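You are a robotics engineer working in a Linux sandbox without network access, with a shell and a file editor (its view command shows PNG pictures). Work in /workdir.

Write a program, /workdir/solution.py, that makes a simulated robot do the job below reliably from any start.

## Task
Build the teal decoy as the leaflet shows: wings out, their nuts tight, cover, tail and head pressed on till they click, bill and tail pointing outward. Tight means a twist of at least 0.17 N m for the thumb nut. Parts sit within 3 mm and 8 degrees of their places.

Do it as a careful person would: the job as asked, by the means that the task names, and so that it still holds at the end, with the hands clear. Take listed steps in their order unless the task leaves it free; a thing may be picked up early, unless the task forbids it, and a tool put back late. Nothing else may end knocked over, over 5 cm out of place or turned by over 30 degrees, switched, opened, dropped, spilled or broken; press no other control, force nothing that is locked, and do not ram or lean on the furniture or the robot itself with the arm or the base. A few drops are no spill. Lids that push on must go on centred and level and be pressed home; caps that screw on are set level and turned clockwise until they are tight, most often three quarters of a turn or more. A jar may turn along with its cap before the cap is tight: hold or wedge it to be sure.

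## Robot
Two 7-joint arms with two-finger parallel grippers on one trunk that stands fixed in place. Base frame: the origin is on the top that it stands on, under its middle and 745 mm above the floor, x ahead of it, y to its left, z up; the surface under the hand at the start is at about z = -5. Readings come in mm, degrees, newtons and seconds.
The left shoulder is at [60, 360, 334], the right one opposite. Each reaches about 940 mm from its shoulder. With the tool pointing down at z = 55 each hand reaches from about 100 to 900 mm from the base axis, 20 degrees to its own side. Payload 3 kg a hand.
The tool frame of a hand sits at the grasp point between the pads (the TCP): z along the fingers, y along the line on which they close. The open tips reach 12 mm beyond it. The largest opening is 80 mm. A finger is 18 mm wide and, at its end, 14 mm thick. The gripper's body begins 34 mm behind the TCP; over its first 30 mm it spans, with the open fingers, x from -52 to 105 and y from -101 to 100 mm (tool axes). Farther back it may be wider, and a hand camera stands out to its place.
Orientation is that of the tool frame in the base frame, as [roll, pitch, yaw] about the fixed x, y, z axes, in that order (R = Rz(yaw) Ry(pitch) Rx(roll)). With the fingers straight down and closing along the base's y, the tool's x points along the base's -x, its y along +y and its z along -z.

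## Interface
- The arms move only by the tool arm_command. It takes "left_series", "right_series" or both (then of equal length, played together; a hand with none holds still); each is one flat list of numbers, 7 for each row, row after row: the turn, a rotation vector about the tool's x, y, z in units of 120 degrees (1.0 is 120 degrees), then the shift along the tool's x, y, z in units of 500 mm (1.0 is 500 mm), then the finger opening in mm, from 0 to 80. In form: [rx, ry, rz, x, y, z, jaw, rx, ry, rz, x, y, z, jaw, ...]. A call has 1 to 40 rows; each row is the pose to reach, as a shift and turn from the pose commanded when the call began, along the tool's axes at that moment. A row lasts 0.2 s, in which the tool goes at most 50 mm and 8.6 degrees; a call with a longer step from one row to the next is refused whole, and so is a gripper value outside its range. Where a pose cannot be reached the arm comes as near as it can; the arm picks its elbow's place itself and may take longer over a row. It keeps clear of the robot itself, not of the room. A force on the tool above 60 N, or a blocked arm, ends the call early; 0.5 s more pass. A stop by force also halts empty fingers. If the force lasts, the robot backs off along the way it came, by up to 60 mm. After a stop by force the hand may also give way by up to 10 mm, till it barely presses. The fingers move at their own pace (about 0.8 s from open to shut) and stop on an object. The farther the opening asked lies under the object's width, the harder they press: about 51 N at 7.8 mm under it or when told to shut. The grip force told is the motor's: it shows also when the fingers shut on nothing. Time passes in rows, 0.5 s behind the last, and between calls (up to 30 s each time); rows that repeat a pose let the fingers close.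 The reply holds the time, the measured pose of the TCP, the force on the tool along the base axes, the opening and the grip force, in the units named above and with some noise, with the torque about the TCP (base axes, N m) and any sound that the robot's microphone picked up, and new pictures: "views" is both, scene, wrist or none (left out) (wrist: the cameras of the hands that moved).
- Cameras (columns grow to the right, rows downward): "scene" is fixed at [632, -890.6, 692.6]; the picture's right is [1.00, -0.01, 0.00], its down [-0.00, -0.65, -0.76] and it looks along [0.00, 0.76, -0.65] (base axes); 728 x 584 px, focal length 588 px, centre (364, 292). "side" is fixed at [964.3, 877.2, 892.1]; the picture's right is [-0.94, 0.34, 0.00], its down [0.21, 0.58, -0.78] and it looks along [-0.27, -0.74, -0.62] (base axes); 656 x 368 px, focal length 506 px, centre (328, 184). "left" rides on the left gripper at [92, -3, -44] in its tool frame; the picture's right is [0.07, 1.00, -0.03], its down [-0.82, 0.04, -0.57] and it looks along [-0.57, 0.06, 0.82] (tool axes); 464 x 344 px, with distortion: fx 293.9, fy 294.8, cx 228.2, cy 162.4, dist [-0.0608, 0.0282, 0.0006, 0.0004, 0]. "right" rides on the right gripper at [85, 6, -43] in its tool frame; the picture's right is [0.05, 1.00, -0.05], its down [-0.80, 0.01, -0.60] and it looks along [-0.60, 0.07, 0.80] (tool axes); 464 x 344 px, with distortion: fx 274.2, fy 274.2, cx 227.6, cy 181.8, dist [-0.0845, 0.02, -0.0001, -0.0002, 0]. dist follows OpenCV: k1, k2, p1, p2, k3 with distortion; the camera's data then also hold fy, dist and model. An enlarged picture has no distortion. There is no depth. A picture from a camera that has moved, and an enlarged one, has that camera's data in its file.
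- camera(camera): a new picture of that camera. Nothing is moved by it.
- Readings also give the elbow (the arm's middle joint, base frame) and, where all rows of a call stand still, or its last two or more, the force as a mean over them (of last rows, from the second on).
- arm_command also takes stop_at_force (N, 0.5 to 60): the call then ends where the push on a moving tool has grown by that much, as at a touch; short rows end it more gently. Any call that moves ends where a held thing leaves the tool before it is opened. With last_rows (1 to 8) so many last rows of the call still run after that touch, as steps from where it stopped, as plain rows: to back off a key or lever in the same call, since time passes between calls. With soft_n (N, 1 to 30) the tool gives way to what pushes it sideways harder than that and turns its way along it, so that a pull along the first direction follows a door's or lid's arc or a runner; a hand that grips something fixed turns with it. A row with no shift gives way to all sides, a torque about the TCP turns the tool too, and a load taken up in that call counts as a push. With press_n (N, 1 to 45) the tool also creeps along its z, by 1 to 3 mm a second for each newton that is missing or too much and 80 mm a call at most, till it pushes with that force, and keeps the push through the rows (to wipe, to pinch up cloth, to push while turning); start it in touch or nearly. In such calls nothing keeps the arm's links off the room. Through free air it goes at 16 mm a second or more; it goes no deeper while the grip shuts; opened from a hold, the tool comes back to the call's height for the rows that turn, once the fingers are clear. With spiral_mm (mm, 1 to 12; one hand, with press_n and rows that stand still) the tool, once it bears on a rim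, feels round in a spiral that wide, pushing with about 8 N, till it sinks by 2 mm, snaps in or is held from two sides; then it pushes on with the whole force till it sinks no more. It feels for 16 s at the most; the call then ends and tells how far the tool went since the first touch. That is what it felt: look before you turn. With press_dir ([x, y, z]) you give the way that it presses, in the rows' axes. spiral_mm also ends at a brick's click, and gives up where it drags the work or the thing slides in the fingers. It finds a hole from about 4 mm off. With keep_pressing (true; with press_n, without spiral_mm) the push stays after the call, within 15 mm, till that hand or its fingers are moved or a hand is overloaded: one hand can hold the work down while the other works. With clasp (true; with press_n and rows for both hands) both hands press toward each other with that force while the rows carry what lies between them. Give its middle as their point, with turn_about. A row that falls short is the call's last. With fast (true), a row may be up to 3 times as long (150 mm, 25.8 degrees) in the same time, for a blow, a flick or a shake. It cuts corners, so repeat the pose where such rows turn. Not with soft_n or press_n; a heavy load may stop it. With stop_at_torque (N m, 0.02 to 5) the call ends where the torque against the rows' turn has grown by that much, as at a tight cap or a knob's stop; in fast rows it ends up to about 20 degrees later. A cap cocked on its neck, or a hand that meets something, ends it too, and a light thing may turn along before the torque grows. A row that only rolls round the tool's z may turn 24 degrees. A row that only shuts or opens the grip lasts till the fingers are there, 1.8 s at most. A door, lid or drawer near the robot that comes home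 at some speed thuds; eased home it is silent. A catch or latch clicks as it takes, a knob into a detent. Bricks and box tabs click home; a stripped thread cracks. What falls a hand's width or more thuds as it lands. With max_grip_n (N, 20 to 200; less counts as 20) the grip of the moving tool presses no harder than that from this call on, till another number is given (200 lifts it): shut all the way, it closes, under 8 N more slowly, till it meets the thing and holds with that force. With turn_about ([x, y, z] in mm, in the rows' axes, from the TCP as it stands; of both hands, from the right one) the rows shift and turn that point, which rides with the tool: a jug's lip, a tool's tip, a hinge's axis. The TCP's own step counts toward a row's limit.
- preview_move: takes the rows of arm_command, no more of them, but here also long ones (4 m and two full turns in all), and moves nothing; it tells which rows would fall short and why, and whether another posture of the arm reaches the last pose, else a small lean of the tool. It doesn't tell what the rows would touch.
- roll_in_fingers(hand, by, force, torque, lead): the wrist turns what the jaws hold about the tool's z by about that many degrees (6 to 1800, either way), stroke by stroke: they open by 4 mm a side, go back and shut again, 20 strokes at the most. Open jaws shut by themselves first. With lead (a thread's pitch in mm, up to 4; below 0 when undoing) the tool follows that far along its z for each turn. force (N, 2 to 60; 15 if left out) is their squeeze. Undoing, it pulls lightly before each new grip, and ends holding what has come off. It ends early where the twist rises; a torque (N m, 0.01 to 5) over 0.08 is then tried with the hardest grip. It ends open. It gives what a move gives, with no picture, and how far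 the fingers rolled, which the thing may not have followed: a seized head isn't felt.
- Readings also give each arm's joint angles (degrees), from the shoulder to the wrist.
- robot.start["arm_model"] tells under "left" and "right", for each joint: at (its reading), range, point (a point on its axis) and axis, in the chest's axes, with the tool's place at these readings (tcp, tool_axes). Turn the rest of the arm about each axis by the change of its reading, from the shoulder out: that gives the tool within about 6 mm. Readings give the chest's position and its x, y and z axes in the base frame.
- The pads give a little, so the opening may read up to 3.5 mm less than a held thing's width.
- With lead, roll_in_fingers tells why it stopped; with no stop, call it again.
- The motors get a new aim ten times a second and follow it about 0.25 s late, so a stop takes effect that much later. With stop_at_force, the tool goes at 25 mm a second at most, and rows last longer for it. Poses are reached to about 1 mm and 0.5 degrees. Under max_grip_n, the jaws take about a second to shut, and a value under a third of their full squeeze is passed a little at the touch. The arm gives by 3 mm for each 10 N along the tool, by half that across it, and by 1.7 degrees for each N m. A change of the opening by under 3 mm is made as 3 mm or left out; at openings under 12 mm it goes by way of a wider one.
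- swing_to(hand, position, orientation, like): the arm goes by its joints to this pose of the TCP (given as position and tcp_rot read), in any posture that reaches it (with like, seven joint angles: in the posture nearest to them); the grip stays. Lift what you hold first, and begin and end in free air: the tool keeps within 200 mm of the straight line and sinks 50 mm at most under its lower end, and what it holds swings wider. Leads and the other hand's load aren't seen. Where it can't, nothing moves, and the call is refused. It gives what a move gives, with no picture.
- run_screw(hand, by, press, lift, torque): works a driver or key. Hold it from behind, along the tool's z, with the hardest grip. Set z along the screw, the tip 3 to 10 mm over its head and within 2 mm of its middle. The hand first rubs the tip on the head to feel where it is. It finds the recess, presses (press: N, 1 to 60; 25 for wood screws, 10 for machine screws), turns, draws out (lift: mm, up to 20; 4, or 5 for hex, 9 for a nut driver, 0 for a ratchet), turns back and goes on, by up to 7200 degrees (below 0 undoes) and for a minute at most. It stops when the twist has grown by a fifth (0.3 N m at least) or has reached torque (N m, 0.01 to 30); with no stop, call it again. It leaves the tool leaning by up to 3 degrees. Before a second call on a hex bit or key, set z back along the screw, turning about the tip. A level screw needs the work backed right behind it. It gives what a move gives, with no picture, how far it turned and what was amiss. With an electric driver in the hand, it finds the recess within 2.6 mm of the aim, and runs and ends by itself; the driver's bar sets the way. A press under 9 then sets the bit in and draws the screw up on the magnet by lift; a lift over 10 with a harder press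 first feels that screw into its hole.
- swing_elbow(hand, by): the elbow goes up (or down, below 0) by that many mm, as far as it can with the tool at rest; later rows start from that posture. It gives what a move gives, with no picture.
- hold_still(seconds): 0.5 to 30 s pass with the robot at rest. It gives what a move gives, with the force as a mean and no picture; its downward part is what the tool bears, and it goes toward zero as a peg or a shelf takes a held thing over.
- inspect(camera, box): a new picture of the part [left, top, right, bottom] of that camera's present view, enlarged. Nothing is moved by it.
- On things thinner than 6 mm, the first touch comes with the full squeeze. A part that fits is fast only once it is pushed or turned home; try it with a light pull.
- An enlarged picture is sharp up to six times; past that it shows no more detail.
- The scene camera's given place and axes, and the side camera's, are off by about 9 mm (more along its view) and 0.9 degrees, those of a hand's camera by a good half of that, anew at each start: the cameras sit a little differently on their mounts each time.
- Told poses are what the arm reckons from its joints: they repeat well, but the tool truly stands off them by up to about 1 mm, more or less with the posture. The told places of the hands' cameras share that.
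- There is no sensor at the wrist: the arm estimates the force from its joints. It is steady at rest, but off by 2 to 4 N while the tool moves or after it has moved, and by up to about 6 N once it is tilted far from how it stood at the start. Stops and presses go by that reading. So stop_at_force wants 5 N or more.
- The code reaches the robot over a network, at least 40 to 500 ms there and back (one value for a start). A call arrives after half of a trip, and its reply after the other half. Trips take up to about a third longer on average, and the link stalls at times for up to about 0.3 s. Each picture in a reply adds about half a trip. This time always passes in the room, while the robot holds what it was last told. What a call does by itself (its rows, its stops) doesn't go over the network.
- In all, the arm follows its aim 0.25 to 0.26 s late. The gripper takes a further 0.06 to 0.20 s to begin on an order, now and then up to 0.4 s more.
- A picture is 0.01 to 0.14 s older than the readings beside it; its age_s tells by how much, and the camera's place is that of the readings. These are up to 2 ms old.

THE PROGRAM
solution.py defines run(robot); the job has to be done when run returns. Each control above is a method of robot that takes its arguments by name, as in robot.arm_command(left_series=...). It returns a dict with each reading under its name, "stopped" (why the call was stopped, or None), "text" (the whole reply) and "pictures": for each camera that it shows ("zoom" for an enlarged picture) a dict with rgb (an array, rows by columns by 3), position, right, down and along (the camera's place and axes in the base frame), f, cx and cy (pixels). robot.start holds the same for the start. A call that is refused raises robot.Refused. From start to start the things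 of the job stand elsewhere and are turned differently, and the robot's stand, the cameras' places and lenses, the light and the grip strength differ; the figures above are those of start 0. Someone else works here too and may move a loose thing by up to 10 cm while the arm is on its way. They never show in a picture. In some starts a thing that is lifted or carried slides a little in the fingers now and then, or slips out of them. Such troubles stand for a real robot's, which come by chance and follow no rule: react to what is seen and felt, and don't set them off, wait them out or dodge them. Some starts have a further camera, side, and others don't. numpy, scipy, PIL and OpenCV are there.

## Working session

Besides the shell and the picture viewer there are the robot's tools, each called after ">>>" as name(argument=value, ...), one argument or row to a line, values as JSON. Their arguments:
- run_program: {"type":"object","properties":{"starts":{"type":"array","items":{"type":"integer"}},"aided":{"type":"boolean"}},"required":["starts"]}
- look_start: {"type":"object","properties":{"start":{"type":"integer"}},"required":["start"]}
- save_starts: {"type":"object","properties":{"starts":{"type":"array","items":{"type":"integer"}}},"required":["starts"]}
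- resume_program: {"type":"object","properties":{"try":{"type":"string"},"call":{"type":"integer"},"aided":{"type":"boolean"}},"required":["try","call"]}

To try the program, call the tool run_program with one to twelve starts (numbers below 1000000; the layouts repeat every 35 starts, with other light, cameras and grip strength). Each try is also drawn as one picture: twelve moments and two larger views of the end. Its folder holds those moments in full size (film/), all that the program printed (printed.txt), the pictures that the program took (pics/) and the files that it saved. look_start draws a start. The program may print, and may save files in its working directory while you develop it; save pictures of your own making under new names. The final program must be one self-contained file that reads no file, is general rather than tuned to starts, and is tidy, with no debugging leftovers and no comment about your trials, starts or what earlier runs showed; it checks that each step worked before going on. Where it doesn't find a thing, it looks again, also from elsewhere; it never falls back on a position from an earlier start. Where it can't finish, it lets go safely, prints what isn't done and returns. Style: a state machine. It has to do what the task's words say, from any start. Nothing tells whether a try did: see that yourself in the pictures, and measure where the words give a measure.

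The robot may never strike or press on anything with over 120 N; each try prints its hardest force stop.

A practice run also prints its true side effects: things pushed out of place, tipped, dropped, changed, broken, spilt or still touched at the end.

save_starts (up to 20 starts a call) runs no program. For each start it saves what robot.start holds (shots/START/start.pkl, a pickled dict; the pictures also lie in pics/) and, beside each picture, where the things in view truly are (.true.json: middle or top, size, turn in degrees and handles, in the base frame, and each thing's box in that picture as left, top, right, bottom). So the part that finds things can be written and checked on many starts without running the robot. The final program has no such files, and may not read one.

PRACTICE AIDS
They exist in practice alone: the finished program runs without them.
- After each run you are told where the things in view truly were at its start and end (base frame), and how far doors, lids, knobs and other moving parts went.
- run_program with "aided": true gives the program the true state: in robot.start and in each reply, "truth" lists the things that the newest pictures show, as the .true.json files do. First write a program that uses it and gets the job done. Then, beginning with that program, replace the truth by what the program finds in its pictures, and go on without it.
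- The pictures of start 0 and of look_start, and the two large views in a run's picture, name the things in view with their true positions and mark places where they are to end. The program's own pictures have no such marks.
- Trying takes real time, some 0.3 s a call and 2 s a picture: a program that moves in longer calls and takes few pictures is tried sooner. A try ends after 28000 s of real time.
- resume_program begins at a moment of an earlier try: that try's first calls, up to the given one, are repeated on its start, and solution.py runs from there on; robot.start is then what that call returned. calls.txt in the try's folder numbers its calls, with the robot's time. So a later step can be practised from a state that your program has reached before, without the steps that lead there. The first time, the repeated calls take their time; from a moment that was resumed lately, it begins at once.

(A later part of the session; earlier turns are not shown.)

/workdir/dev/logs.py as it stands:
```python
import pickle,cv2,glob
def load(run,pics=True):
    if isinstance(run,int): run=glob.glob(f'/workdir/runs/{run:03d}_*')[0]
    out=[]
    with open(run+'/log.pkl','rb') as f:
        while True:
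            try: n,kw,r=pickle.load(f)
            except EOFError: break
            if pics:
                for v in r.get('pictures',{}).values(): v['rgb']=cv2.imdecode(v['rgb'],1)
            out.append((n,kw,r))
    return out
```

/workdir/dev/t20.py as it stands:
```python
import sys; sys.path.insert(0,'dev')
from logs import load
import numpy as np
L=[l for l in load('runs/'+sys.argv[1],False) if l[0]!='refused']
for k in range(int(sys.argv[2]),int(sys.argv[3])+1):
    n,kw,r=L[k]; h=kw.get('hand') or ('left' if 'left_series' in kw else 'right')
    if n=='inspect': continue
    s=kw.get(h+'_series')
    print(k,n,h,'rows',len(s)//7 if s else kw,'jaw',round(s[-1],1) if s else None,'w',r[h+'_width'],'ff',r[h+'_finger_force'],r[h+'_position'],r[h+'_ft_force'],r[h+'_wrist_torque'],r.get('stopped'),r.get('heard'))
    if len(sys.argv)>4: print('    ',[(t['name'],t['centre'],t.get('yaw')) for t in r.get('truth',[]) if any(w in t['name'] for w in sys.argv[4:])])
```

```bash
cd /workdir && cat src/e_bench.py
```

```text
# ---------------------------------------------------------------- what stands where, and plans

# An arm with a grasp on a part at some pose of the part, and the room that the hand has there.
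Hold = collections.namedtuple('Hold', 'cost arm grasp pose room')
STANDOFF = 45.0
# The ways to hold the shut fingers for a touch, with their lowest edge on z = 0.
POINTERS = np.array([shift(z=abs(T[2, :2]) @ FINGER[0, 1, :2]) @ T @ shift(z=-TIP) for T in (
    turn(Z, bearing) @ turn(Y, 180 - slant) @ turn(Z, roll) for bearing in range(0, 360, 30)
    for slant, roll in [(0, 0), *itertools.product((25, 45, 65), range(0, 360, 90))])])


def resting(shape, up):
    """The pose of a shape that lies on z = 0 with that axis up and its middle over the origin."""
    axis = unit(np.cross(up, Z)) if abs(up[2]) < 0.999 else X
    T = turn(axis, lean(up)) @ frame(-shape.middle)
    return shift(z=-carry(T, shape.corners)[:, 2].min()) @ T


@functools.lru_cache(maxsize=None)
def room_between(first, second):
    """The room between two hands that come in to these grasps on one part."""
    return min(box_distance(hand_boxes(a.width + 10, a.width, swept=True),
                            carry(invert(a.pose) @ b.pose, hand_shape(round(b.width)).skin(10)), cap=15)
               for a, b in ((first, second), (second, first)))


def partners(hold, others):
    """Those of the other hand's holds that can be taken at the same time as this one, the best first."""
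    rooms = [(h, room_between(hold.grasp, h.grasp)) for h in others if h.arm is not hold.arm]
    return sorted((h._replace(cost=h.cost + 16 / (room + 2)) for h, room in rooms if room > 2), key=lambda h: h.cost)


class Bench:
    """What is known of the table top, and the moves that are possible on it."""

    def __init__(self, arms):
        self.arms = arms
        self.table, self.hull, self.body, self.parts = 0.0, body_shape(), None, []
        self.fixtures, self.spots = np.zeros((0, 3)), np.zeros((0, 4))
        self.feet = [carry(shift(*arm.points[0, :2]), lathe([(90, 0), (90, 200)]).skin(15)) for arm in arms]

    @property
    def levels(self):
        return self.table, self.table + BOARD

    @property
    def cover(self):
        return next(part for part in self.parts if part.name == 'cover')

    def waiting(self):
        return [part for part in self.parts if not part.mounted]

    def other(self, arm):
        return next(a for a in self.arms if a is not arm)

    def holder(self, part):
        return next((arm for arm in self.arms if arm.part is part), None)

    def things(self, but=None):
        parts = [(p.shape, p.pose) for p in self.parts if not self.holder(p)]
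        return [(shape, T) for shape, T in [(self.hull, self.body)] + parts if T is not None and shape is not but]

    def assembly(self, but=None):
        """The body with the parts that sit on it without play, as one shape; and the other parts on it."""
        mounted = [p for p in self.parts if p.mounted and p is not but]
        shapes = [p.shape.moved(invert(self.body) @ p.pose) for p in mounted if 'wing' not in p.name]
        return (Shape([piece for shape in [self.hull] + shapes for piece in shape.pieces]),
                [(p.shape, p.pose) for p in mounted if 'wing' in p.name])

    def decoy(self):
        """Points on the body and on all that is mounted, in the body's frame."""
        mounted = [carry(invert(self.body) @ p.pose, p.shape.skin()) for p in self.parts if p.mounted]
        return np.vstack([self.hull.skin(), *mounted])

    def move_body(self, T):
        for part in self.parts:
            if part.mounted:
                part.pose = T @ invert(self.body) @ part.pose
        self.body = T

    def obstacles(self, but=None, more=()):
        return np.vstack([self.fixtures, *self.feet, *more] + [carry(T, shape.skin()) for shape, T in self.things(but)])

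    def room(self, arm, pose, joints, boxes, obstacles):
        """How far the boxes of a hand, and its arm, are from the obstacles and the table."""
        lowest = pose[2, 3] + (boxes * pose[2, :3]).min(1).sum(1).min()
        middles, radii = arm.links(joints)
        lowest_link = (middles[:, 2] - radii).min()
        high = obstacles[obstacles[:, 2] > lowest_link - 40]
        return min(lowest - self.table, lowest_link - self.table, (cdist(high, middles) - radii).min(initial=40),
                   box_distance(boxes, carry(invert(pose), obstacles[obstacles[:, 2] > lowest - 40])))

    def route(self, arm, target):
        """Poses that take a hand and its load to the target, as low as is clear; None if there is no way."""
        start = arm.pose
        (first, last), strain = arm.solve([start, target])
        if np.isinf(strain[1]):
            return None
        first[6] = arm.joints[6] + wrap(first[6] - arm.joints[6])
        boxes, obstacles = arm.boxes(), self.obstacles(more=[self.other(arm).skin()])
        turning = arm.forward(np.linspace(first, last, 21))[0]
        angle = 20 * max(gap(A, B)[1] for A, B in zip(turning, turning[1:]))
        count = int(1.6 * max(gap(start, target)[0] / ROW_MM, angle / ROW_DEGREES)) + 2
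        shares = np.sin(np.linspace(0, np.pi / 2, count + 1))[:, None] ** 2
        crossing = arm.forward(first + shares * (last - first))[0]
        crossing[:, :3, 3] = start[:3, 3] + shares * (target[:3, 3] - start[:3, 3])
        crossing[0], crossing[-1] = start, target
        for floor in min(start[2, 3], target[2, 3]) + np.array([0, 25, 50, 80, 120, 170, 230, 300]):
            crossing[:, 2, 3] = np.maximum(crossing[:, 2, 3], floor)
            path = np.array([start, *line(start, crossing[0]), *crossing[1:], *line(crossing[-1], target)])
            joints, strain = arm.solve(path)
            way = np.r_[0, np.cumsum(np.linalg.norm(np.diff(path[:, :3, 3], axis=0), axis=1))]
            if np.isinf(strain[way > 60]).any() or abs(np.diff(joints[way > 60], axis=0)).max(initial=0) > 40:
                continue
            room = np.array([self.room(arm, T, q, boxes, obstacles) for T, q in zip(path, joints)])
            if (room > np.minimum(18, np.minimum(room[0] + way / 8, room[-1] + (way[-1] - way) / 8) - 3)).all():
                return list(path[1:])
        return None

    def leeway(self, arm, step):
        """The room that a hand and its load have along a short straight step."""
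        boxes, obstacles = arm.boxes(), self.obstacles(more=[self.other(arm).skin()])
        return np.array([self.room(arm, frame(share * step) @ arm.pose, arm.joints, boxes, obstacles)
                         for share in np.linspace(0.3, 1, 8)])

    def way_out(self, arm):
        """Where a short step brings a hand that is hemmed in, with the most room all the way."""
        steps = [40 * Z, *circle(30, 25, 12), *circle(40, 0, 12)]
        reached = arm.solve([frame(step) @ arm.pose for step in steps])[1] < np.inf
        room = np.array([self.leeway(arm, step) for step in steps])
        return frame(steps[np.argmax(room.mean(1) + 3 * room.min(1) + 10 * reached)]) @ arm.pose

    def vantages(self, arm, shape, T, distance, slant, unlike=()):
        """Poses for a look at a thing, the best first: in reach, unhindered, and across the given cameras."""
        point, skin = carry(T, shape.middle), carry(T, shape.skin(8)[::1 + len(shape.skin(8)) // 60])
        poses = [arm.vantage(point, distance * farther, bearing, angle) for farther, angle in
                 ((1, slant), (1.25, 0.6 * slant), (1.3, 58), (1.5, 5)) for bearing in range(0, 360, 20)]
        other = self.other(arm)
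        blockers = self.things(shape) + [(hand_shape(round(other.width)), other.pose)]
        obstacles = self.obstacles(more=[other.skin()])
        costs = {}
        for k, (pose, joints, strain) in enumerate(zip(poses, *arm.solve(poses))):
            if k == 36 and len(costs) > 8:
                break
            if strain < np.inf and self.room(arm, pose, joints, hand_boxes(80, 0), obstacles) > 25:
                eye = (pose @ arm.camera)[:3, 3]
                hidden = np.any([s.hides(carry(invert(B), skin), carry(invert(B), eye)) for s, B in blockers], axis=0)
                alike = [unit((point - eye)[:2]) @ unit((point - C[:3, 3])[:2]) for C in unlike]
                costs[k] = (0.5 * strain + abs(joints - arm.joints).max() / 150 + 6 * hidden.mean() + 1.5 * (k // 18)
                            + 2 * max([a * a + 0.6 * a for a in alike], default=0))
        return [poses[k] for k in sorted(costs, key=costs.get)]

    def holds(self, pairs, poses, obstacles, steepest):
        """Each pair of arm and grasp that can get at the part, with the best of the part's poses for it."""
        found = {}
        for arm in self.arms:
            tries = [(grasp, pose, pose @ grasp.pose) for a, grasp in pairs if a is arm for pose in poses]
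            tries = [(grasp, pose, T) for grasp, pose, T in tries if lean(-T[:3, 2]) < steepest]
            if not tries:
                continue
            joints, strain = arm.solve([T for _, _, T in tries])
            strain = np.maximum(strain, arm.solve([T @ shift(z=-STANDOFF) for _, _, T in tries])[1])
            costs = 0.6 * strain + [grasp.cost + 3 * (lean(-T[:3, 2]) / steepest) ** 1.5 for grasp, _, T in tries]
            for k in np.argsort(costs):
                grasp, pose, T = tries[k]
                if costs[k] < np.inf and (arm, grasp) not in found:
                    room = self.room(arm, T, joints[k], hand_boxes(grasp.width + 6, grasp.width, swept=True), obstacles)
                    if room > (0 if grasp is arm.grasp else 1):
                        found[arm, grasp] = Hold(costs[k] + 4 / (room + 1), arm, grasp, pose, room)
        return sorted(found.values(), key=lambda hold: hold.cost)

    def picks(self, part, pose, firm=False, more=()):
        """The ways to get hold of a part that lies at the pose, or the way that it is held."""
        if pose is None:
            arm = self.holder(part)
            return [Hold(0, arm, arm.grasp, None, 0)]
        if any(cdist(wing[:, :2], carry(pose, part.shape.skin(8))[:, :2]).min() < 8 for wing in more):
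            return []
        pairs = [(arm, grasp) for arm in self.arms for grasp in part.grasps if grasp.firm or not firm]
        return self.holds(pairs, [pose], self.obstacles(part.shape, more), 58)

    def seats(self, part, pairs, more=()):
        goals = [self.body @ goal for goal in part.goals]
        pairs = [(arm, grasp) for arm, grasp in pairs if grasp.firm]
        return self.holds(pairs, goals, self.obstacles(part.shape, more), 6 if part.fastening == 'screw' else 36)

    def meeting(self, giver, taker):
        """The taker's hold at the place in the air where both hands can be on the part; None if there is none."""
        left, right = (h.grasp.pose for h in sorted((giver, taker), key=lambda hold: hold.arm.name))
        across = unit(right[:3, 2] - left[:3, 2])
        ahead = unit(np.cross(across, 0.01 * left[:3, 0] - right[:3, 2] - left[:3, 2]))
        level = invert(frame((left[:3, 3] + right[:3, 3]) / 2, np.c_[ahead, across, np.cross(ahead, across)]))
        poses = np.array([shift(x, 0, z) @ turn(Z, yaw) @ turn(X, roll) @ turn(Y, pitch) @ level
                          for x, z, yaw, roll, pitch in itertools.product(
                              (480, 560), (200, 260, 320), (-20, 0, 20), (-15, 0, 15), range(0, 360, 30))])
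        solved = [(h, *h.arm.solve(poses @ h.grasp.pose @ shift(z=-back))) for h in (giver, taker) for back in (0, 70)]
        costs = 0.3 * sum(strain for _, _, strain in solved) + poses[:, 2, 3] / 200
        obstacles = self.obstacles()
        for k in np.argsort(costs)[:150]:
            if costs[k] < np.inf and all(self.room(h.arm, poses[k] @ h.grasp.pose, joints[k], hand_boxes(80, 0, True),
                                                   obstacles) > 30 for h, joints, _ in solved):
                return taker._replace(pose=poses[k])
        return None

    def plan(self, part, pose, handovers=1):
        """Holds that bring a part to its place in its turn: the first one, those of any hand-overs, and the last."""
        more = [carry(self.body @ p.goals[0], p.shape.skin()) for p in self.parts[:self.parts.index(part)]
                if 'wing' in p.name and not p.mounted]
        picks = {(h.arm, h.grasp): h for h in self.picks(part, pose, True, more)}
        direct = [(picks[h.arm, h.grasp], h) for h in self.seats(part, picks, more)]
        if direct:
            return list(min(direct, key=lambda chain: chain[0].cost + chain[1].cost))
        pairs = list(itertools.product(self.arms, part.grasps))
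        picks = self.picks(part, pose, False, more)[:40]
        seats = self.seats(part, pairs, more) if picks else []
        once = ((a, b) for a in picks for b in partners(a, seats)[:2])
        twice = ((a, between, b) for between in (Hold(grasp.cost, arm, grasp, None, 0) for arm, grasp in pairs)
                 for b in partners(between, seats)[:1] for a in partners(between, picks)[:1])
        for chains in (once, twice)[:handovers]:
            for chain in sorted(chains, key=lambda chain: sum(hold.cost for hold in chain))[:12]:
                meetings = [self.meeting(a, b) for a, b in zip(chain, chain[1:])]
                if all(meetings):
                    return [chain[0], *meetings, chain[-1]]
        return None

    def free_spots(self, part, cramped=None):
        """Up to six spots for a part to wait for its turn, well away from a cramped one; the near and roomy first."""
        earlier = [carry(self.body @ p.goals[0], p.shape.skin()) for p in self.parts[:self.parts.index(part)]]
        obstacles = self.obstacles(part.shape, earlier)
        standing = obstacles[obstacles[:, 2] > self.table + BOARD + 1][::3]
        spots = self.spots[self.spots[:, 3] > min(part.shape.radius, 50), :3]
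        if cramped and cramped.pose is not None:
            spots = spots[np.linalg.norm(spots - cramped.pose[:3, 3], axis=1) > 140 + part.shape.radius]
        room = cdist(spots[:, :2], standing[:, :2]).min(1) - part.shape.radius
        costs, chosen = np.linalg.norm(spots - part.pose[:3, 3], axis=1) / 8 - np.minimum(room, 100), []
        for k in np.argsort(costs):
            if room[k] > 15 and len(chosen) < 6 and all(np.linalg.norm(spots[k] - spot) > 70 for spot in chosen):
                chosen.append(spots[k])
        return chosen

    def plan_aside(self, part, pose, cramped=None):
        """Two holds that take a part to a free spot from where it can be mounted later."""
        picks = {(h.arm, grasp): h for h in self.picks(part, pose)[:24] for grasp in part.releases(h.grasp)}
        nearest = max((T[:3, :3] @ up for T in part.twins for up in part.any_ups), key=lambda up: up @ part.pose[2, :3])
        for ups, spot in itertools.product([(nearest, Z), [part.twins[-1][:3, 2]]], self.free_spots(part, cramped)):
            rests = [frame(spot) @ turn(Z, yaw) @ resting(part.shape, up) for up in ups for yaw in range(0, 360, 45)]
            for hold in self.holds(picks, rests, self.obstacles(part.shape), 58)[:3]:
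                if self.plan(part, hold.pose):
                    return [picks[hold.arm, hold.grasp], hold]
        return None

    def movable(self, part, pose):
        return self.picks(part, pose) and (self.plan(part, pose, handovers=2) or self.plan_aside(part, pose))

    def threatened(self, part):
        """Whether a part lies where it could not be mounted from in its turn, and can be moved now."""
        return (part.pose is not None and not self.plan(part, part.pose, handovers=2)
                and (self.plan_aside(part, part.pose) or self.in_the_way(part) or self.plan_shove(part)))

    def in_the_way(self, part):
        """A loose neighbour that keeps the hands from the part, if there is one."""
        skin = carry(part.pose, part.shape.skin(8))
        for other in self.waiting():
            pose = other.pose
            if other is part or pose is None or cdist(skin, carry(pose, other.shape.skin(8))).min() > 110:
                continue
            other.pose = None
            freed = self.movable(part, part.pose)
            other.pose = pose
            if freed and self.plan_aside(other, pose, part):
                return other
        return None

    def touch(self, arm, stations):
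        """Poses of a shut hand, turned alike, for stations of a point, obstacles and the room needed there."""
        poses = [frame(point) @ POINTERS for point, _, _ in stations]
        joints, strains = zip(*map(arm.solve, poses))
        costs = np.max(strains, 0) + 2 * POINTERS[:, 2, 2]
        for k in np.argsort(costs):
            if costs[k] < np.inf and all(self.room(arm, T[k], q[k], hand_boxes(0), obstacles) > needed
                                         for T, q, (_, obstacles, needed) in zip(poses, joints, stations)):
                yield [T[k] for T in poses]

    def plan_shove(self, part):
        """An arm and the poses with which its shut fingers shove a part out to where it can be taken."""
        skin, obstacles = carry(part.pose, part.shape.skin()), self.obstacles(part.shape)
        middle, tree = carry(part.pose, part.shape.middle), cKDTree(obstacles)
        flanks, bare, ways = skin[skin[:, 2] > skin[:, 2].min() + 5], self.spots[self.spots[:, 3] > 0, :2], []
        for way, distance in itertools.product(circle(1, sides=24), (30, 60, 90, 120)):
            track = flanks[:, None] + np.outer(np.arange(10, distance + 1, 10), way)
            rubbing = (tree.query(track, distance_upper_bound=3)[0] < 3).sum() / len(flanks)
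            if rubbing < 0.3 and cdist(bare, [(middle + distance * way)[:2]]).min() < 30:
                ways.append((distance + 400 * rubbing, way, distance))
        for _, way, distance in sorted(ways, key=lambda w: w[0]):
            shoved = frame((distance - 15) * way) @ part.pose
            if not any(hold.room > 3 for hold in self.picks(part, shoved)):
                continue
            lane = skin[abs((skin - middle) @ np.cross(Z, way)) < 16]
            start = middle + (((lane - middle) @ way).min() - 20) * way - 3 * Z
            stations = [(start + z * Z, np.vstack([obstacles, skin]), 2) for z in (50, 25, 0)]
            stations += [(start + s * (distance + 8) * way, obstacles, 2) for s in (0.33, 0.67, 1)]
            arms = sorted(self.arms, key=lambda a: -SIDE[a.name] * middle[1])
            shove = next(((arm, T[0], T[2], T[-1]) for arm in arms for T in self.touch(arm, stations)), None)
            if shove and self.movable(part, shoved):
                return shove
        return None

    def drags(self, ends):
        """Those of the body's poses that the decoy can be dragged to by its cover, each with a hold for that."""
        cover = self.cover
        pairs = list(itertools.product(self.arms, cover.grasps))
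        holds = self.holds(pairs, [cover.pose], self.obstacles(cover.shape), 20) if cover.mounted and cover.fast else []
        loose = [carry(p.pose, p.shape.skin()) for p in self.waiting() if p.pose is not None]
        standing, decoy = np.vstack([self.fixtures, *loose]), cKDTree(self.decoy())

        def distances(T):
            return decoy.query(carry(invert(T), standing), distance_upper_bound=15)[0]

        needed = np.minimum(distances(self.body) - 3, 12)
        for end in ends if holds else ():
            path = line(self.body, end, 10, eased=False)
            on_table = cdist(carry(end, circle(50))[:, :2], self.spots[:, :2]).min(1).max() < 15
            if not on_table or any((distances(T) < needed).any() for T in path[::-1]):
                continue
            for hold in holds:
                poses = np.array([self.body, *path]) @ invert(self.body) @ hold.pose @ hold.grasp.pose
                joints, strain = hold.arm.solve(poses)
                rooms = (self.room(hold.arm, T, q, hand_boxes(80), standing) for T, q in zip(poses, joints))
                if strain.max() < np.inf and abs(np.diff(joints, axis=0)).max() < 40 and min(rooms) > 15:
                    yield hold, end
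                    break

    def plan_drag(self, part):
        """A drag of the decoy that frees a part beside it or, with no part given, bares what the wings hide."""
        start, outline = self.body, self.decoy()[::10]
        steps = [0 * X] + [step for radius in (50, 100, 150) for step in circle(radius, sides=12)]
        if not part:
            turned = [frame(step) @ start @ turn(Z, yaw) for step in steps for yaw in (45, -45)]
            return next(self.drags([start @ shift(90), start @ shift(-90), *turned]), None)

        def merit(T):
            clear = cdist(carry(T, outline)[:, :2], [carry(part.pose, part.shape.middle)[:2]]).min()
            return min(clear, 130) - sum(gap(start, T)) / 5

        ends = [frame(step) @ start @ turn(Z, yaw) for step in steps for yaw in range(-90, 91, 30)]
        useful = [T for T in sorted(ends, key=merit, reverse=True) if merit(T) > merit(start)]
        for hold, end in itertools.islice(self.drags(useful), 25):
            self.move_body(end)
            freed = self.movable(part, part.pose)
            self.move_body(start)
            if freed:
                return hold, end
        return None

    def wedges(self, arm, stroke):
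        """Poses for shut fingers where a wing or the hull would swing, were the other hand to turn the body along."""
        other, obstacles, stroke = self.other(arm), self.obstacles(), [*stroke, shift(z=30) @ stroke[0]]
        busy = np.vstack([other.skin(T, joints)[::3] for T, joints in zip(stroke, other.solve(stroke)[0])])
        wings = sorted(self.assembly()[1], key=lambda wing: -gap(wing[1], stroke[0])[0])
        for (shape, T), inside in itertools.product([*wings, (self.hull, self.body)], (35, 22)):
            corners = carry(T, shape.girth())
            sides = np.roll(corners, -1, 0) - corners
            rim = np.linspace(corners, corners + sides, 12)
            swing = np.cross(rim - stroke[0][:3, 3], Z)
            reach, lever = np.linalg.norm(swing, axis=2), (swing * unit(np.cross(sides, Z))).sum(2)
            k = np.unravel_index(np.argmax(lever * (abs(reach.max() - inside - reach) < 3)), lever.shape)
            point = rim[k] + 18 * swing[k] / lever[k] - 9 * Z
            yield from (pose for pose, _ in self.touch(arm, [(point, busy, 18), (point, obstacles, 3)]))

    def plan_twist(self, part):
        """A hold for turning a nut on its stud, if there is one, and poses for the other hand as a wedge."""
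        pairs = [(arm, grasp) for arm in self.arms for grasp in part.grasps if grasp.firm]
        holds, first = self.holds(pairs, [self.body @ part.goals[0]], self.obstacles(part.shape), 6), None
        for hold in sorted(holds, key=lambda h: h.cost - SIDE[h.arm.name] * (h.pose - self.body)[1, 3] / 5):
            stroke = [hold.pose @ hold.grasp.pose @ turn(Z, a) for a in (0, STROKE / 2, STROKE)]
            if hold.arm.solve(stroke)[1].max() < np.inf:
                first, wedges = first or hold, list(itertools.islice(self.wedges(self.other(hold.arm), stroke), 6))
                if len(wedges) > 1:
                    return hold, wedges
        return first, []
```

```bash
cd /workdir && python3 dev/t20.py runs/032_start229 478 485 | cut -c1-260; python3 dev/t20.py runs/032_start229 549 556 | cut -c1-260; grep -n "drag\|heard" runs/032_start22*/out.txt | cut -c1-160; cat src/b_parts.py
```

```text
runs/032_start224/out.txt:92:      [173 arm_command] heard: snap | stopped in row 18 (left hand): the force on the tool changed by as much as was asked; the com
runs/032_start224/out.txt:260:   drag right [  0.     0.     0.     0.     0.   -59.69] 3.542376903821674
runs/032_start224/out.txt:342:   drag right [ 86.6 -50.    0.    0.    0.    0. ] 3.7938343532832466
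runs/032_start224/out.txt:369:      [849 arm_command] heard: snap
runs/032_start224/out.txt:417:      [1034 arm_command] heard: snap
runs/032_start225/out.txt:90:      [159 arm_command] heard: snap
runs/032_start225/out.txt:221:   drag right [ 43.3   25.     0.     0.01  -0.   -59.69] 2.4426422553506617
runs/032_start225/out.txt:235:   drag right [-150.      0.      0.      0.      0.     59.69] 2.442642255350731
runs/032_start225/out.txt:354:      [766 arm_command] heard: snap | stopped in row 21 (left hand): the force on the tool changed by as much as was asked; the co
runs/032_start225/out.txt:371:   drag right [129.9 -75.    0.    0.    0.    0. ] 2.9466214844833782
runs/032_start225/out.txt:413:      [914 arm_command] heard: snap
runs/032_start226/out.txt:63:      [128 arm_command] heard: thud | stopped in row 21 (left hand): the held thing left the tool; the commanded pose is now the me
runs/032_start226/out.txt:130:      [241 arm_command] heard: snap
runs/032_start226/out.txt:318:   drag right [  0.     0.     0.     0.01  -0.   -59.69] 3.133223365313618
runs/032_start226/out.txt:360:      [737 arm_command] heard: snap
runs/032_start226/out.txt:382:      [799 arm_command] heard: thud | stopped in row 13 (right hand): the held thing left the tool; the commanded pose is now the 
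runs/032_start226/out.txt:413:      [878 arm_command] heard: snap
runs/032_start227/out.txt:102:      [176 arm_command] heard: snap
runs/032_start227/out.txt:259:   drag right [  0.   -50.     0.     0.    -0.   -29.85] 3.6413406977435256
runs/032_start227/out.txt:292:      [492 arm_command] heard: snap
runs/032_start227/out.txt:321:   drag right [ 0.    0.    0.   -0.    0.   59.69] 3.6413406977434413
runs/032_start227/out.txt:332:   drag left [  0. 150.   0.   0.   0.   0.] 3.641340697743433
runs/032_start227/out.txt:362:      [819 arm_command] heard: snap
runs/032_start228/out.txt:89:      [156 arm_command] heard: snap | stopped in row 4 (left hand): the force on the tool changed by as much as was asked; the comm
runs/032_start228/out.txt:279:      [414 arm_command] heard: snap
runs/032_start228/out.txt:302:   drag right [100.     0.     0.    -0.    -0.    59.69] 3.7275199767837037
runs/032_start228/out.txt:347:      [610 arm_command] heard: snap
runs/032_start229/out.txt:87:      [149 arm_command] heard: snap | stopped in row 18 (left hand): the force on the tool changed by as much as was asked; the com
runs/032_start229/out.txt:240:   drag right [  0.     0.     0.     0.    -0.01 -59.69] 3.330800237498146
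runs/032_start229/out.txt:242:      [482 arm_command] heard: pop
runs/032_start229/out.txt:243:      [483 arm_command] heard: snap
runs/032_start229/out.txt:255:   drag left [-129.9   -75.      0.      0.     -0.     59.69] 3.3308002374978116
runs/032_start229/out.txt:257:      [553 arm_command] heard: pop
runs/032_start229/out.txt:336:      [689 arm_command] heard: snap
runs/032_start229/out.txt:365:      [767 arm_command] heard: snap | stopped in row 22 (right hand): the force on the tool changed by as much as was asked; the c


# ---------------------------------------------------------------- the kit, at its nominal size

DECK = 64.0                  # height of the body's deck; the body's frame lies on it, with x toward the tail
POST_X, POST_Y, PEG_X = -8.62, 43.3, 85.65
POCKETS = {'battery': (-43.08, -12.61, 14.28), 'motor': (-6.1, 21.53, 16.66), 'receiver': (29.45, 43.57, 12.83)}
PITCH = 1.0                  # of the studs' thread
SNUG, TIGHT = 0.08, 0.17     # twists of a nut, in N m
BOARD = 12.0                 # thickness of the boards that parts may lie on


def body_shape():
    a = np.arange(48) * 2 * np.pi / 48
    oval = np.c_[np.cos(a), np.sin(a)]
    oval = np.sign(oval) * abs(oval) ** 0.8 * [135, 65.5]
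    girths = (0.869, -DECK), (0.963, -52), (1, -33.6), (0.978, -15), (0.886, 0)
    pieces = [Solid([np.c_[oval * k - [0.94, 0], np.full(48, z)] for k, z in girths], soft_rings=[-1], weight=0.1)]
    pieces += [Mark(rectangle(x0, x1, -y, y), Z, tint='black') for x0, x1, y in POCKETS.values()]
    post = [rounded_box(27.08, 23.31, 0, 7.67, 2.57, 'black', flat_foot=True),
            rounded_box(10.07, 10.07, 7.67, 19.28, 0.8, flat_foot=True, weight=0.3),
            lathe([(2.76, 19.28), (2.76, 31.2), (1.76, 32.4)], weight=0.3)]
    for side, peg in ((-1, 8.57), (1, 5.66)):
        pieces += [rounded_box(97.18, 2.82, 0, 4.43, 0.8, 'black', flat_foot=True).moved(shift(y=side * 20.24)),
                   rounded_box(2.82, 43.3, 0, 4.43, 0.8, 'black', flat_foot=True).moved(shift(side * 47.18)),
                   lathe([(peg, 0), (peg, 9.8), (peg - 1.37, 11.37)], 'black').moved(shift(side * PEG_X))]
        pieces += [piece.moved(shift(POST_X, side * POST_Y)) for piece in post]
    return Shape(pieces)


def leaflet_shape(margin=0):
    return Shape([block(-305, -8, -210 - margin, 210 + margin, 0, 1, 'label').moved(turn(Y, 60))])


def box_shape(dx, dy, height, tint):
    x, y = dx / 2, dy / 2
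    label = Mark(rectangle(1.9 - x, x - 1.9, height - 22.7, height - 12.05, y + 0.22)[:, [0, 2, 1]], Y, tint='label')
    line = Mark(rectangle(1 - y, y - 1, height - 8.85, height - 7.65, x + 0.1)[:, [2, 0, 1]], X, tint='ink')
    return Shape([rounded_box(dx, dy, 0, height, 1.5, tint)]
                 + [mark.moved(turn(Z, a)) for mark in (label, line) for a in (0, 180)])


def cover_shape():
    shell = rounded_box(103.8, 49.95, 0, 23.15, 8.62, flat_foot=True)
    return Shape([Solid(shell.rings), Mark(rectangle(-48.9, 48.9, -22, 22), -Z, weight=0.3)])


def wing_shape(side):
    blade = np.array([[-15.93, 12.42], [-25.51, 44.89], [-25.33, 77.01], [-8.22, 129.64], [12.93, 156.08],
                      [31.91, 121.6], [40.4, 82.36], [38.6, 33.72], [17.64, 11.77]])[::-side] * [1, side]
    near, far = side * 26.03, side * 80.97
    return Shape([rounded_box(26.77, 24.52, 0, 13.61, 1.41),
                  Solid([np.c_[blade, np.full(9, z)] for z in (6.75, 8.25)]),
                  Mark(rectangle(-5.33, 5.33, -5.33, 5.33, 13.61), Z, tint='ink'),
                  Mark(rectangle(-5.33, 5.33, -5.33, 5.33), -Z, tint='ink', weight=0.3),
                  Mark(rectangle(11.04, 34.85, near, far, 8.25), Z, tint='green'),
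                  Mark(rectangle(11.04, 4.7, near, far, 8.25), Z, closed=False)])


def nut_shape():
    return Shape([lathe([(12.08, 4.8), (12.08, 14.45)]), lathe([(8.21, 0), (8.21, 4.8)]),
                  Mark(circle(3.17, 14.45), Z, tint='ink'), Mark(circle(4.19), -Z)])


def tail_shape():
    half = np.array([[7.78, 11.01], [40.22, 21.06], [54.84, 11.5]])
    fan = np.vstack([half * [1, -1], [62.23, 0], half[::-1]])
    return Shape([lathe([(15.33, 0), (15.33, 15.57), (13.78, 17.32)]),
                  Solid([np.c_[fan, z + 0.311 * fan[:, 0]] for z in (8.42, 9.92)])])


def head_shape():
    pieces = [lathe([(20.12, 0), (17.64, 6)], seamless=[1]), lathe([(17.64, 6), (16.26, 14.14)], seamless=[0, 1]),
              lathe([(16.26, 14.14), (16.39, 34)]), Mark(circle(10.32), -Z, tint='ink'),
              ellipsoid([26.73, 18.18, 20.14]).moved(shift(-2.87, 0, 42.28)),
              ellipsoid([4.23, 8.03, 22.49], 'ink').moved(shift(-38.65, 0, 33.63) @ turn(Y, 76.11))]
    for side in (1, -1):
        patch = shift(5.82, side * 14.3, 45.67) @ turn(Z, -side * 8.84) @ turn(Y, 93.99)
        pieces += [ellipsoid([2.73] * 3, 'ink').moved(shift(-11.4, side * 15.59, 47.18)),
                   ellipsoid([6.34, 3.76, 12.56], 'green').moved(patch)]
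    return Shape(pieces)


class Grasp:
    """A pose of the tool in a part's frame; firm says that the part can be put in place from it."""

    def __init__(self, pose, width, cost, firm):
        self.pose, self.width, self.cost, self.firm = pose, width, cost, firm


def pinch(point, closing, width, firm=False, cost=0.0):
    """Where the pads may bite on a part and along which line; the fingers may come from any side of it."""
    closing = spin(np.radians(closing) * Z) @ X if np.isscalar(closing) else closing
    approach = -Z if abs(closing[2]) < 0.5 else Y
    return frame(point, np.c_[np.cross(closing, approach), closing, approach]), width, firm, cost


class Part:
    """One part of the kit: what it is like, where it belongs and where it is now.

    place is its origin on the body and turns are the yaws that fit there; depth is how far it sinks from
    the first touch; fastening is 'rest', 'click' or 'screw'; ups are its axes that may point up as it
    lies, and odd_ups those that may after a fall; twins are the turns about its middle that leave it
    looking much the same.
    """

    def __init__(self, name, shape, scale, place, turns, depth, fastening, pinches, colour, ups, odd_ups, twins=()):
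        self.name, self.shape, self.depth, self.fastening = name, shape.scaled(scale), depth * scale, fastening
        self.goals = [frame(np.multiply(place, scale)) @ turn(Z, a) for a in turns]
        self.colour, self.ups, self.any_ups = colour, unit(ups), unit(ups + odd_ups)
        self.twins = [frame(self.shape.middle) @ T @ frame(-self.shape.middle) for T in (np.eye(4), *twins)]
        self.grasps = [grasp for T, width, firm, cost in pinches
                       for grasp in self.grasps_about(frame(T[:3, 3] * scale, T[:3, :3]), width * scale, firm, cost)]
        self.pose, self.mounted = None, False
        self.fast = fastening == 'rest'   # whether it needs no more pressing or turning

    def squared(self, pose):
        """The same pose; a nut on its rim is turned about its axis so that one of its pinches is level."""
        on_rim = self.fastening == 'screw' and abs(pose[2, 2]) < 0.98
        return pose @ turn(Z, heading(pose[2]) + 90) if on_rim else pose

    def releases(self, grasp):
        """How the hand may stand to the part once it has put it down: a nut that is let go askew falls flat."""
        slips = (-30, 30) if self.fastening == 'screw' else ()
        poses = [grasp.pose @ shift(z=7) @ turn(Y, a) @ shift(z=-7) for a in slips]
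        return [grasp] + [Grasp(pose, grasp.width, 3, False) for pose in poses]

    def grasps_about(self, bite, width, firm, cost):
        for angle in (*range(-180, 180, 15), -5, 5):
            T = bite @ turn(Y, angle) @ shift(z=-7)
            x, y, z = carry(invert(T), self.shape.skin(1.5)).T
            between = y[(abs(x) < 9.5) & (z > -6) & (z < 12.5)]
            if len(between) == 0 or abs(np.ptp(between) - width) > 5:
                continue
            T = T @ shift(y=(between.min() + between.max()) / 2)
            for pose in (T, T @ turn(Z, 180)):
                if box_distance(hand_boxes(width + 7, swept=True), carry(invert(pose), self.shape.skin())) > 0.5:
                    yield Grasp(pose, np.ptp(between), cost, firm and abs(angle) <= 30)


def kit(scale):
    """The parts in the order of the leaflet's steps."""
    parts = []
    for name, dx, dy, height, colour in (('battery', 29.78, 27.82, 55.96, 'red'), ('motor', 26.9, 32.65, 44.2, 'grey'),
                                         ('receiver', 13.45, 24.98, 34.59, 'blue')):
        depth = height - 17.1
        pinches = [pinch((0, 0, z), axis, width, z > height - 5, cost) for z in (height - 3, height / 2, 9)
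                   for axis, width, cost in ((Y, dy, 0), (X, dx, 0.3))]
        pinches += [pinch((0, 0, height / 2), Z, height, cost=1)]
        parts.append(Part(name, box_shape(dx, dy, height, colour), scale, (np.mean(POCKETS[name][:2]), 0, -depth),
                          (0, 180), depth, 'rest', pinches, colour, [Z, X, Y], [X + Z / 3, Y + Z / 3, X + Y],
                          [turn(X, 180), turn(Z, 90), turn(Z, 90) @ turn(X, 180)]))
    pinches = [pinch((x, 0, 10), Y, 50, abs(x) < 25, abs(x) / 30) for x in (-30, -18, 0, 18, 30)]
    pinches += [pinch((x, y, 11.6), Z, 23.2, cost=2) for x in (-30, 30) for y in (-12, 12)]
    parts.append(Part('cover', cover_shape(), scale, (0, 0, 0), (0, 180), 4.4, 'click', pinches, 'brown', [Z],
                      [-Z, Y, Z + Y / 4], [turn(X, 180)]))
    for side, name in ((1, 'right wing'), (-1, 'left wing')):
        pinches = [pinch((0, 0, z), X, 26.8, z > 5, cost) for z, cost in ((4, 0), (8, 0), (11, 0.7), (13, 2))]
        pinches += [pinch((x, 0, 14.1), Y, 24.5, cost=2 + abs(x) / 5) for x in (-5, 0, 5)]
        pinches += [pinch((x, side * y, 7.5), Z, 1.5) for x, y in ((-10, 65), (25, 85))]
        parts.append(Part(name, wing_shape(side), scale, (POST_X, side * POST_Y, 7.67), (0,), 11.6, 'rest', pinches,
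                          'brown', [Z, Z + 0.3 * Y, Z - 0.3 * Y], [-Z, Z + 0.3 * X, Z - 0.3 * X]))
    pinches = [pinch((0, 0, z), a, 24.2, z > 10) for a in range(0, 180, 30) for z in (11.5, 7)]
    for side, name in ((1, 'right nut'), (-1, 'left nut')):
        parts.append(Part(name, nut_shape(), scale, (POST_X, side * POST_Y, 21.28), range(0, 360, 30), 11.1, 'screw',
                          pinches, 'brass', [Z, X], [X + 0.8 * Z], [turn(X, 180)]))
    pinches = [pinch((0, 0, z), 90 + a, 30.7, z > 6, abs(a) / 20 + abs(z - 9) / 5)
               for z, a in ((9, 0), (9, 20), (9, -20), (12.5, 0), (5.5, 0))]
    pinches += [pinch((x, y, 9.2 + 0.311 * x), unit([-0.311, 0, 1]), 1.5, cost=1)
                for x, y in ((52, 0), (47, 6), (47, -6))]
    pinches += [pinch((0, 0, 8.7), Z, 17.3, cost=1)]
    parts.append(Part('tail', tail_shape(), scale, (PEG_X, 0, 0), (0,), 11.4, 'click', pinches, 'black', [Z],
                      [X / 6 - Z, X / 7 + Y, X / 7 - Y, Z - 0.6 * X]))
    pinches = [pinch((-2.9, 0, 39), Y, 36.5, True), pinch((-2.9, 0, 31), Z, 62.4, cost=3)]
    pinches += [pinch((0, 0, 15), a, 35) for a in range(0, 180, 15)]
    parts.append(Part('head', head_shape(), scale, (-PEG_X, 0, 0), (0,), 11.4, 'click', pinches, 'rust',
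                      [Z] + [(0, y, z) for y in (1, -1) for z in (0.25, -0.07, -0.5)],
                      [-X, 0.6 * Y - X, -0.6 * Y - X, X / 4 + Y, X / 4 - Y, 0.7 * X + Z]))
    return partsTraceback (most recent call last):
  File "/workdir/dev/t20.py", line 4, in <module>
    L=[l for l in load('runs/'+sys.argv[1],False) if l[0]!='refused']
                  ~~~~^^^^^^^^^^^^^^^^^^^^^^^^^^^
  File "/workdir/dev/logs.py", line 5, in load
    with open(run+'/log.pkl','rb') as f:
         ~~~~^^^^^^^^^^^^^^^^^^^^^
FileNotFoundError: [Errno 2] No such file or directory: 'runs/runs/032_start229/log.pkl'
Traceback (most recent call last):
  File "/workdir/dev/t20.py", line 4, in <module>
    L=[l for l in load('runs/'+sys.argv[1],False) if l[0]!='refused']
                  ~~~~^^^^^^^^^^^^^^^^^^^^^^^^^^^
  File "/workdir/dev/logs.py", line 5, in load
    with open(run+'/log.pkl','rb') as f:
         ~~~~^^^^^^^^^^^^^^^^^^^^^
FileNotFoundError: [Errno 2] No such file or directory: 'runs/runs/032_start229/log.pkl'
```

```bash
cd /workdir && python3 dev/t20.py 032_start229 478 485 | cut -c1-330; python3 dev/t20.py 032_start229 549 556 | cut -c1-330;  python3 dev/t20.py 032_start229 146 152 | cut -c1-330; cat dev/exp_hide.py; cat dev/sum.py
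```

```text
478 arm_command right rows 25 jaw 60.6 w 61.0 ff 0.1 [637.2, 13.5, 121.7] [-1.4, -1.3, -2.1] [0.22, -0.16, 0.17] None None
479 arm_command right rows 1 jaw 60.6 w 61.0 ff 0.1 [635.0, 15.4, 121.0] [-1.2, -1.6, -2.2] [0.34, -0.17, 0.01] None None
480 arm_command right rows 11 jaw 60.6 w 61.0 ff 0.1 [635.6, 14.1, 78.5] [1.4, -1.1, -0.6] [0.3, 0.19, 0.04] None None
481 arm_command right rows 3 jaw 0.0 w 50.5 ff 38.4 [635.5, 14.1, 78.5] [1.5, -0.9, -0.8] [0.12, 0.18, 0.01] None None
482 arm_command right rows 9 jaw 0.0 w 50.5 ff 38.0 [636.9, 33.3, 78.2] [-0.5, -2.5, 3.9] [0.11, -0.12, 0.01] None pop
483 arm_command right rows 3 jaw 57.3 w 57.5 ff 0.0 [637.0, 33.2, 77.6] [0.6, -1.5, -0.9] [0.36, 0.03, 0.15] None snap
484 arm_command right rows 2 jaw 57.3 w 57.5 ff 0.0 [637.1, 33.0, 122.9] [1.8, -0.5, -0.3] [0.28, 0.25, -0.02] None None
485 arm_command right rows 26 jaw 57.3 w 57.5 ff 0.1 [469.6, -539.8, 299.3] [0.8, -1.1, -1.5] [0.3, 0.28, 0.1] None None
549 arm_command left rows 30 jaw 60.6 w 60.8 ff 0.0 [637.7, 34.8, 123.3] [-0.2, 0.3, -1.1] [-0.07, -0.05, -0.08] None None
550 arm_command left rows 1 jaw 60.6 w 60.8 ff 0.1 [636.7, 34.3, 123.1] [-0.6, 0.9, -0.8] [-0.11, -0.05, -0.07] None None
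551 arm_command left rows 12 jaw 60.6 w 60.8 ff 0.1 [637.3, 33.6, 77.1] [-1.1, 0.5, 0.6] [0.02, -0.13, 0.04] None None
552 arm_command left rows 3 jaw 0.0 w 50.5 ff 37.5 [637.2, 33.3, 77.4] [-1.4, 0.4, 0.7] [-0.09, -0.31, 0.11] None None
553 arm_command left rows 33 jaw 0.0 w 50.5 ff 37.9 [506.5, -60.0, 78.5] [2.4, -0.4, 3.0] [0.21, -0.04, -0.07] None pop
554 arm_command left rows 3 jaw 57.3 w 57.5 ff 0.1 [506.8, -59.8, 77.4] [0.0, -1.2, -0.2] [0.12, -0.02, 0.03] None None
555 arm_command left rows 2 jaw 57.3 w 57.5 ff 0.1 [505.6, -59.9, 122.4] [-1.1, 2.2, -0.2] [-0.28, -0.24, 0.04] None None
556 arm_command left rows 26 jaw 57.3 w 57.5 ff 0.0 [470.7, 540.8, 298.8] [0.6, 2.0, -0.4] [-0.16, -0.02, 0.06] None None
148 arm_command left rows 1 jaw 0.0 w 50.5 ff 38.3 [634.8, 13.7, 106.8] [0.5, 1.2, -0.8] [-0.12, 0.08, 0.01] None None
149 arm_command left rows 18 jaw 0.0 w 50.5 ff 38.3 [635.4, 13.7, 77.9] [-0.4, 0.6, -1.6] [0.01, -0.21, 0.07] stopped in row 18 (left hand): the force on the tool changed by as much as was asked; the commanded pose now lies on the row's line, as far along as the tool got snap
150 arm_command left rows 3 jaw 57.3 w 57.5 ff 0.1 [635.4, 13.8, 77.9] [-0.7, 0.3, -0.8] [-0.05, -0.29, 0.04] None None
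151 arm_command left rows 2 jaw 57.3 w 57.5 ff 0.0 [635.3, 14.2, 122.5] [1.3, 0.2, -0.7] [-0.08, -0.01, 0.03] None None
152 arm_command right rows 21 jaw 80.0 w 79.9 ff 0.1 [469.8, -539.8, 300.1] [0.4, -1.2, -0.6] [0.09, 0.04, 0.05] None None
_T = dict(todo=None, lost=set(), now=None)
_choose0, _plan0, _aside0 = Job.choose, Job.plan, Job.set_aside
def _choose1(self):
    b = self.bench; w = b.waiting()
    if w and w[0].name == 'right wing':
        if _T['todo'] is None:
            rng = _T['rng'] = np.random.default_rng(int(abs(b.body[0, 3]) * 100))
            _T['todo'] = [(b.parts[k], m) for k, m in zip(rng.permutation([7, 8, 9]), (1, -1, 0))]
            _T['todo'] = [(p, m) for p, m in _T['todo'] if m or 'nut' not in p.name]
        if _T['todo']:
            self.part = _T['now'] = _T['todo'][0][0]; self.aside, self.cramped = False, None
            return State.EXAMINE
    _T['now'] = None
    if w and w[0] in _T['lost']:
        _T['lost'].discard(w[0]); self.part = w[0]; w[0].pose = None; self.troubles[w[0]] = 0
        raise Trouble('TEST lost')
    return _choose0(self)
def _plan1(self):
    b, part = self.bench, self.part
    if part is not _T['now'] or b.holder(part): return _plan0(self)
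    m, rng = _T['todo'].pop(0)[1], _T['rng']; _T['now'] = None
    picks = {(h.arm, h.grasp): h for h in b.picks(part, part.pose)[:24]}
    up = max((T[:3, :3] @ up for T in part.twins for up in part.any_ups), key=lambda up: up @ part.pose[2, :3])
    for _ in range(12):
        xy = carry(b.body, [rng.uniform(-30, 30), m * rng.uniform(100, 150), 0])[:2] if m else [rng.uniform(200, 260), rng.uniform(330, 450)]
        rests = [shift(*xy, b.table) @ turn(Z, yaw) @ resting(part.shape, up) for yaw in range(0, 360, 45)]
        tree = cKDTree(b.obstacles(part.shape))
        rests = [T for T in rests if tree.query(carry(T, part.shape.skin()))[0].min() > 8]
        for hold in b.holds(picks, rests, b.obstacles(part.shape), 58)[:1]:
            self.holds, self.aside = [picks[hold.arm, hold.grasp], hold], True
            _T['lost'].add(part); print('   TEST: puts', part.name, 'at', xy, m)
            return State.PICK
    return State.CHOOSE
Job.choose, Job.plan = _choose1, _plan1
Bench.threatened = lambda s, p: False
import sys,glob,re,pickle,numpy as np
from logs import load
for run in sorted(r for a in sys.argv[1:] for r in glob.glob('runs/'+a+'*')):
    O=open(run+'/out.txt').read(); L=O.splitlines(); print('==',run[5:])
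    mn=lambda pat:min([float(x) for x in re.findall(pat,O)],default=-1)
    print('  cal %.2f found %.2f exam %.2f last %.2f body %.2f held %.2f check %.2f'%tuple(mn(p) for p in (r'calibrated (\S+)',r'found [a-z ]+ (0\S+)',r'examined (\S+)',r'last look (\S+)',r'body merit (\S+)',r'held merit \S+ (\S+)',r'check (\S+)')),'| handovers',O.count('HAND_OVER'),'asides',O.count('SET_ASIDE'),'shoves',O.count('SHOVE'),'doubtful',O.count('doubtful'),'presses',O.count('PRESS'),'screws',O.count('SCREW'))
    st=''
    for l in L:
        if l[:2].isupper(): st=l
        if l.startswith('Trouble'): print('  ',st,'->',l[9:150])
    for m in re.finditer(r'TIGHTEN(.*?)\n(.*?)(?=\nCHOOSE|\nSCREW|\nTIGHTEN|\nRECOVER)',O,re.S):
        t=m.group(2); yaw=sum(float(x) for x in re.findall(r'body merit.* (\S+) *\]',t)); w=re.search(r'wedged (\w+)',t)
        print('   tighten',m.group(1),'wedged',w and w.group(1),'rose' if 'rose to the torque' in t else 'NOT', re.findall(r'fingers rolled: (\S+)',t),'body turned %.1f'%yaw)
```

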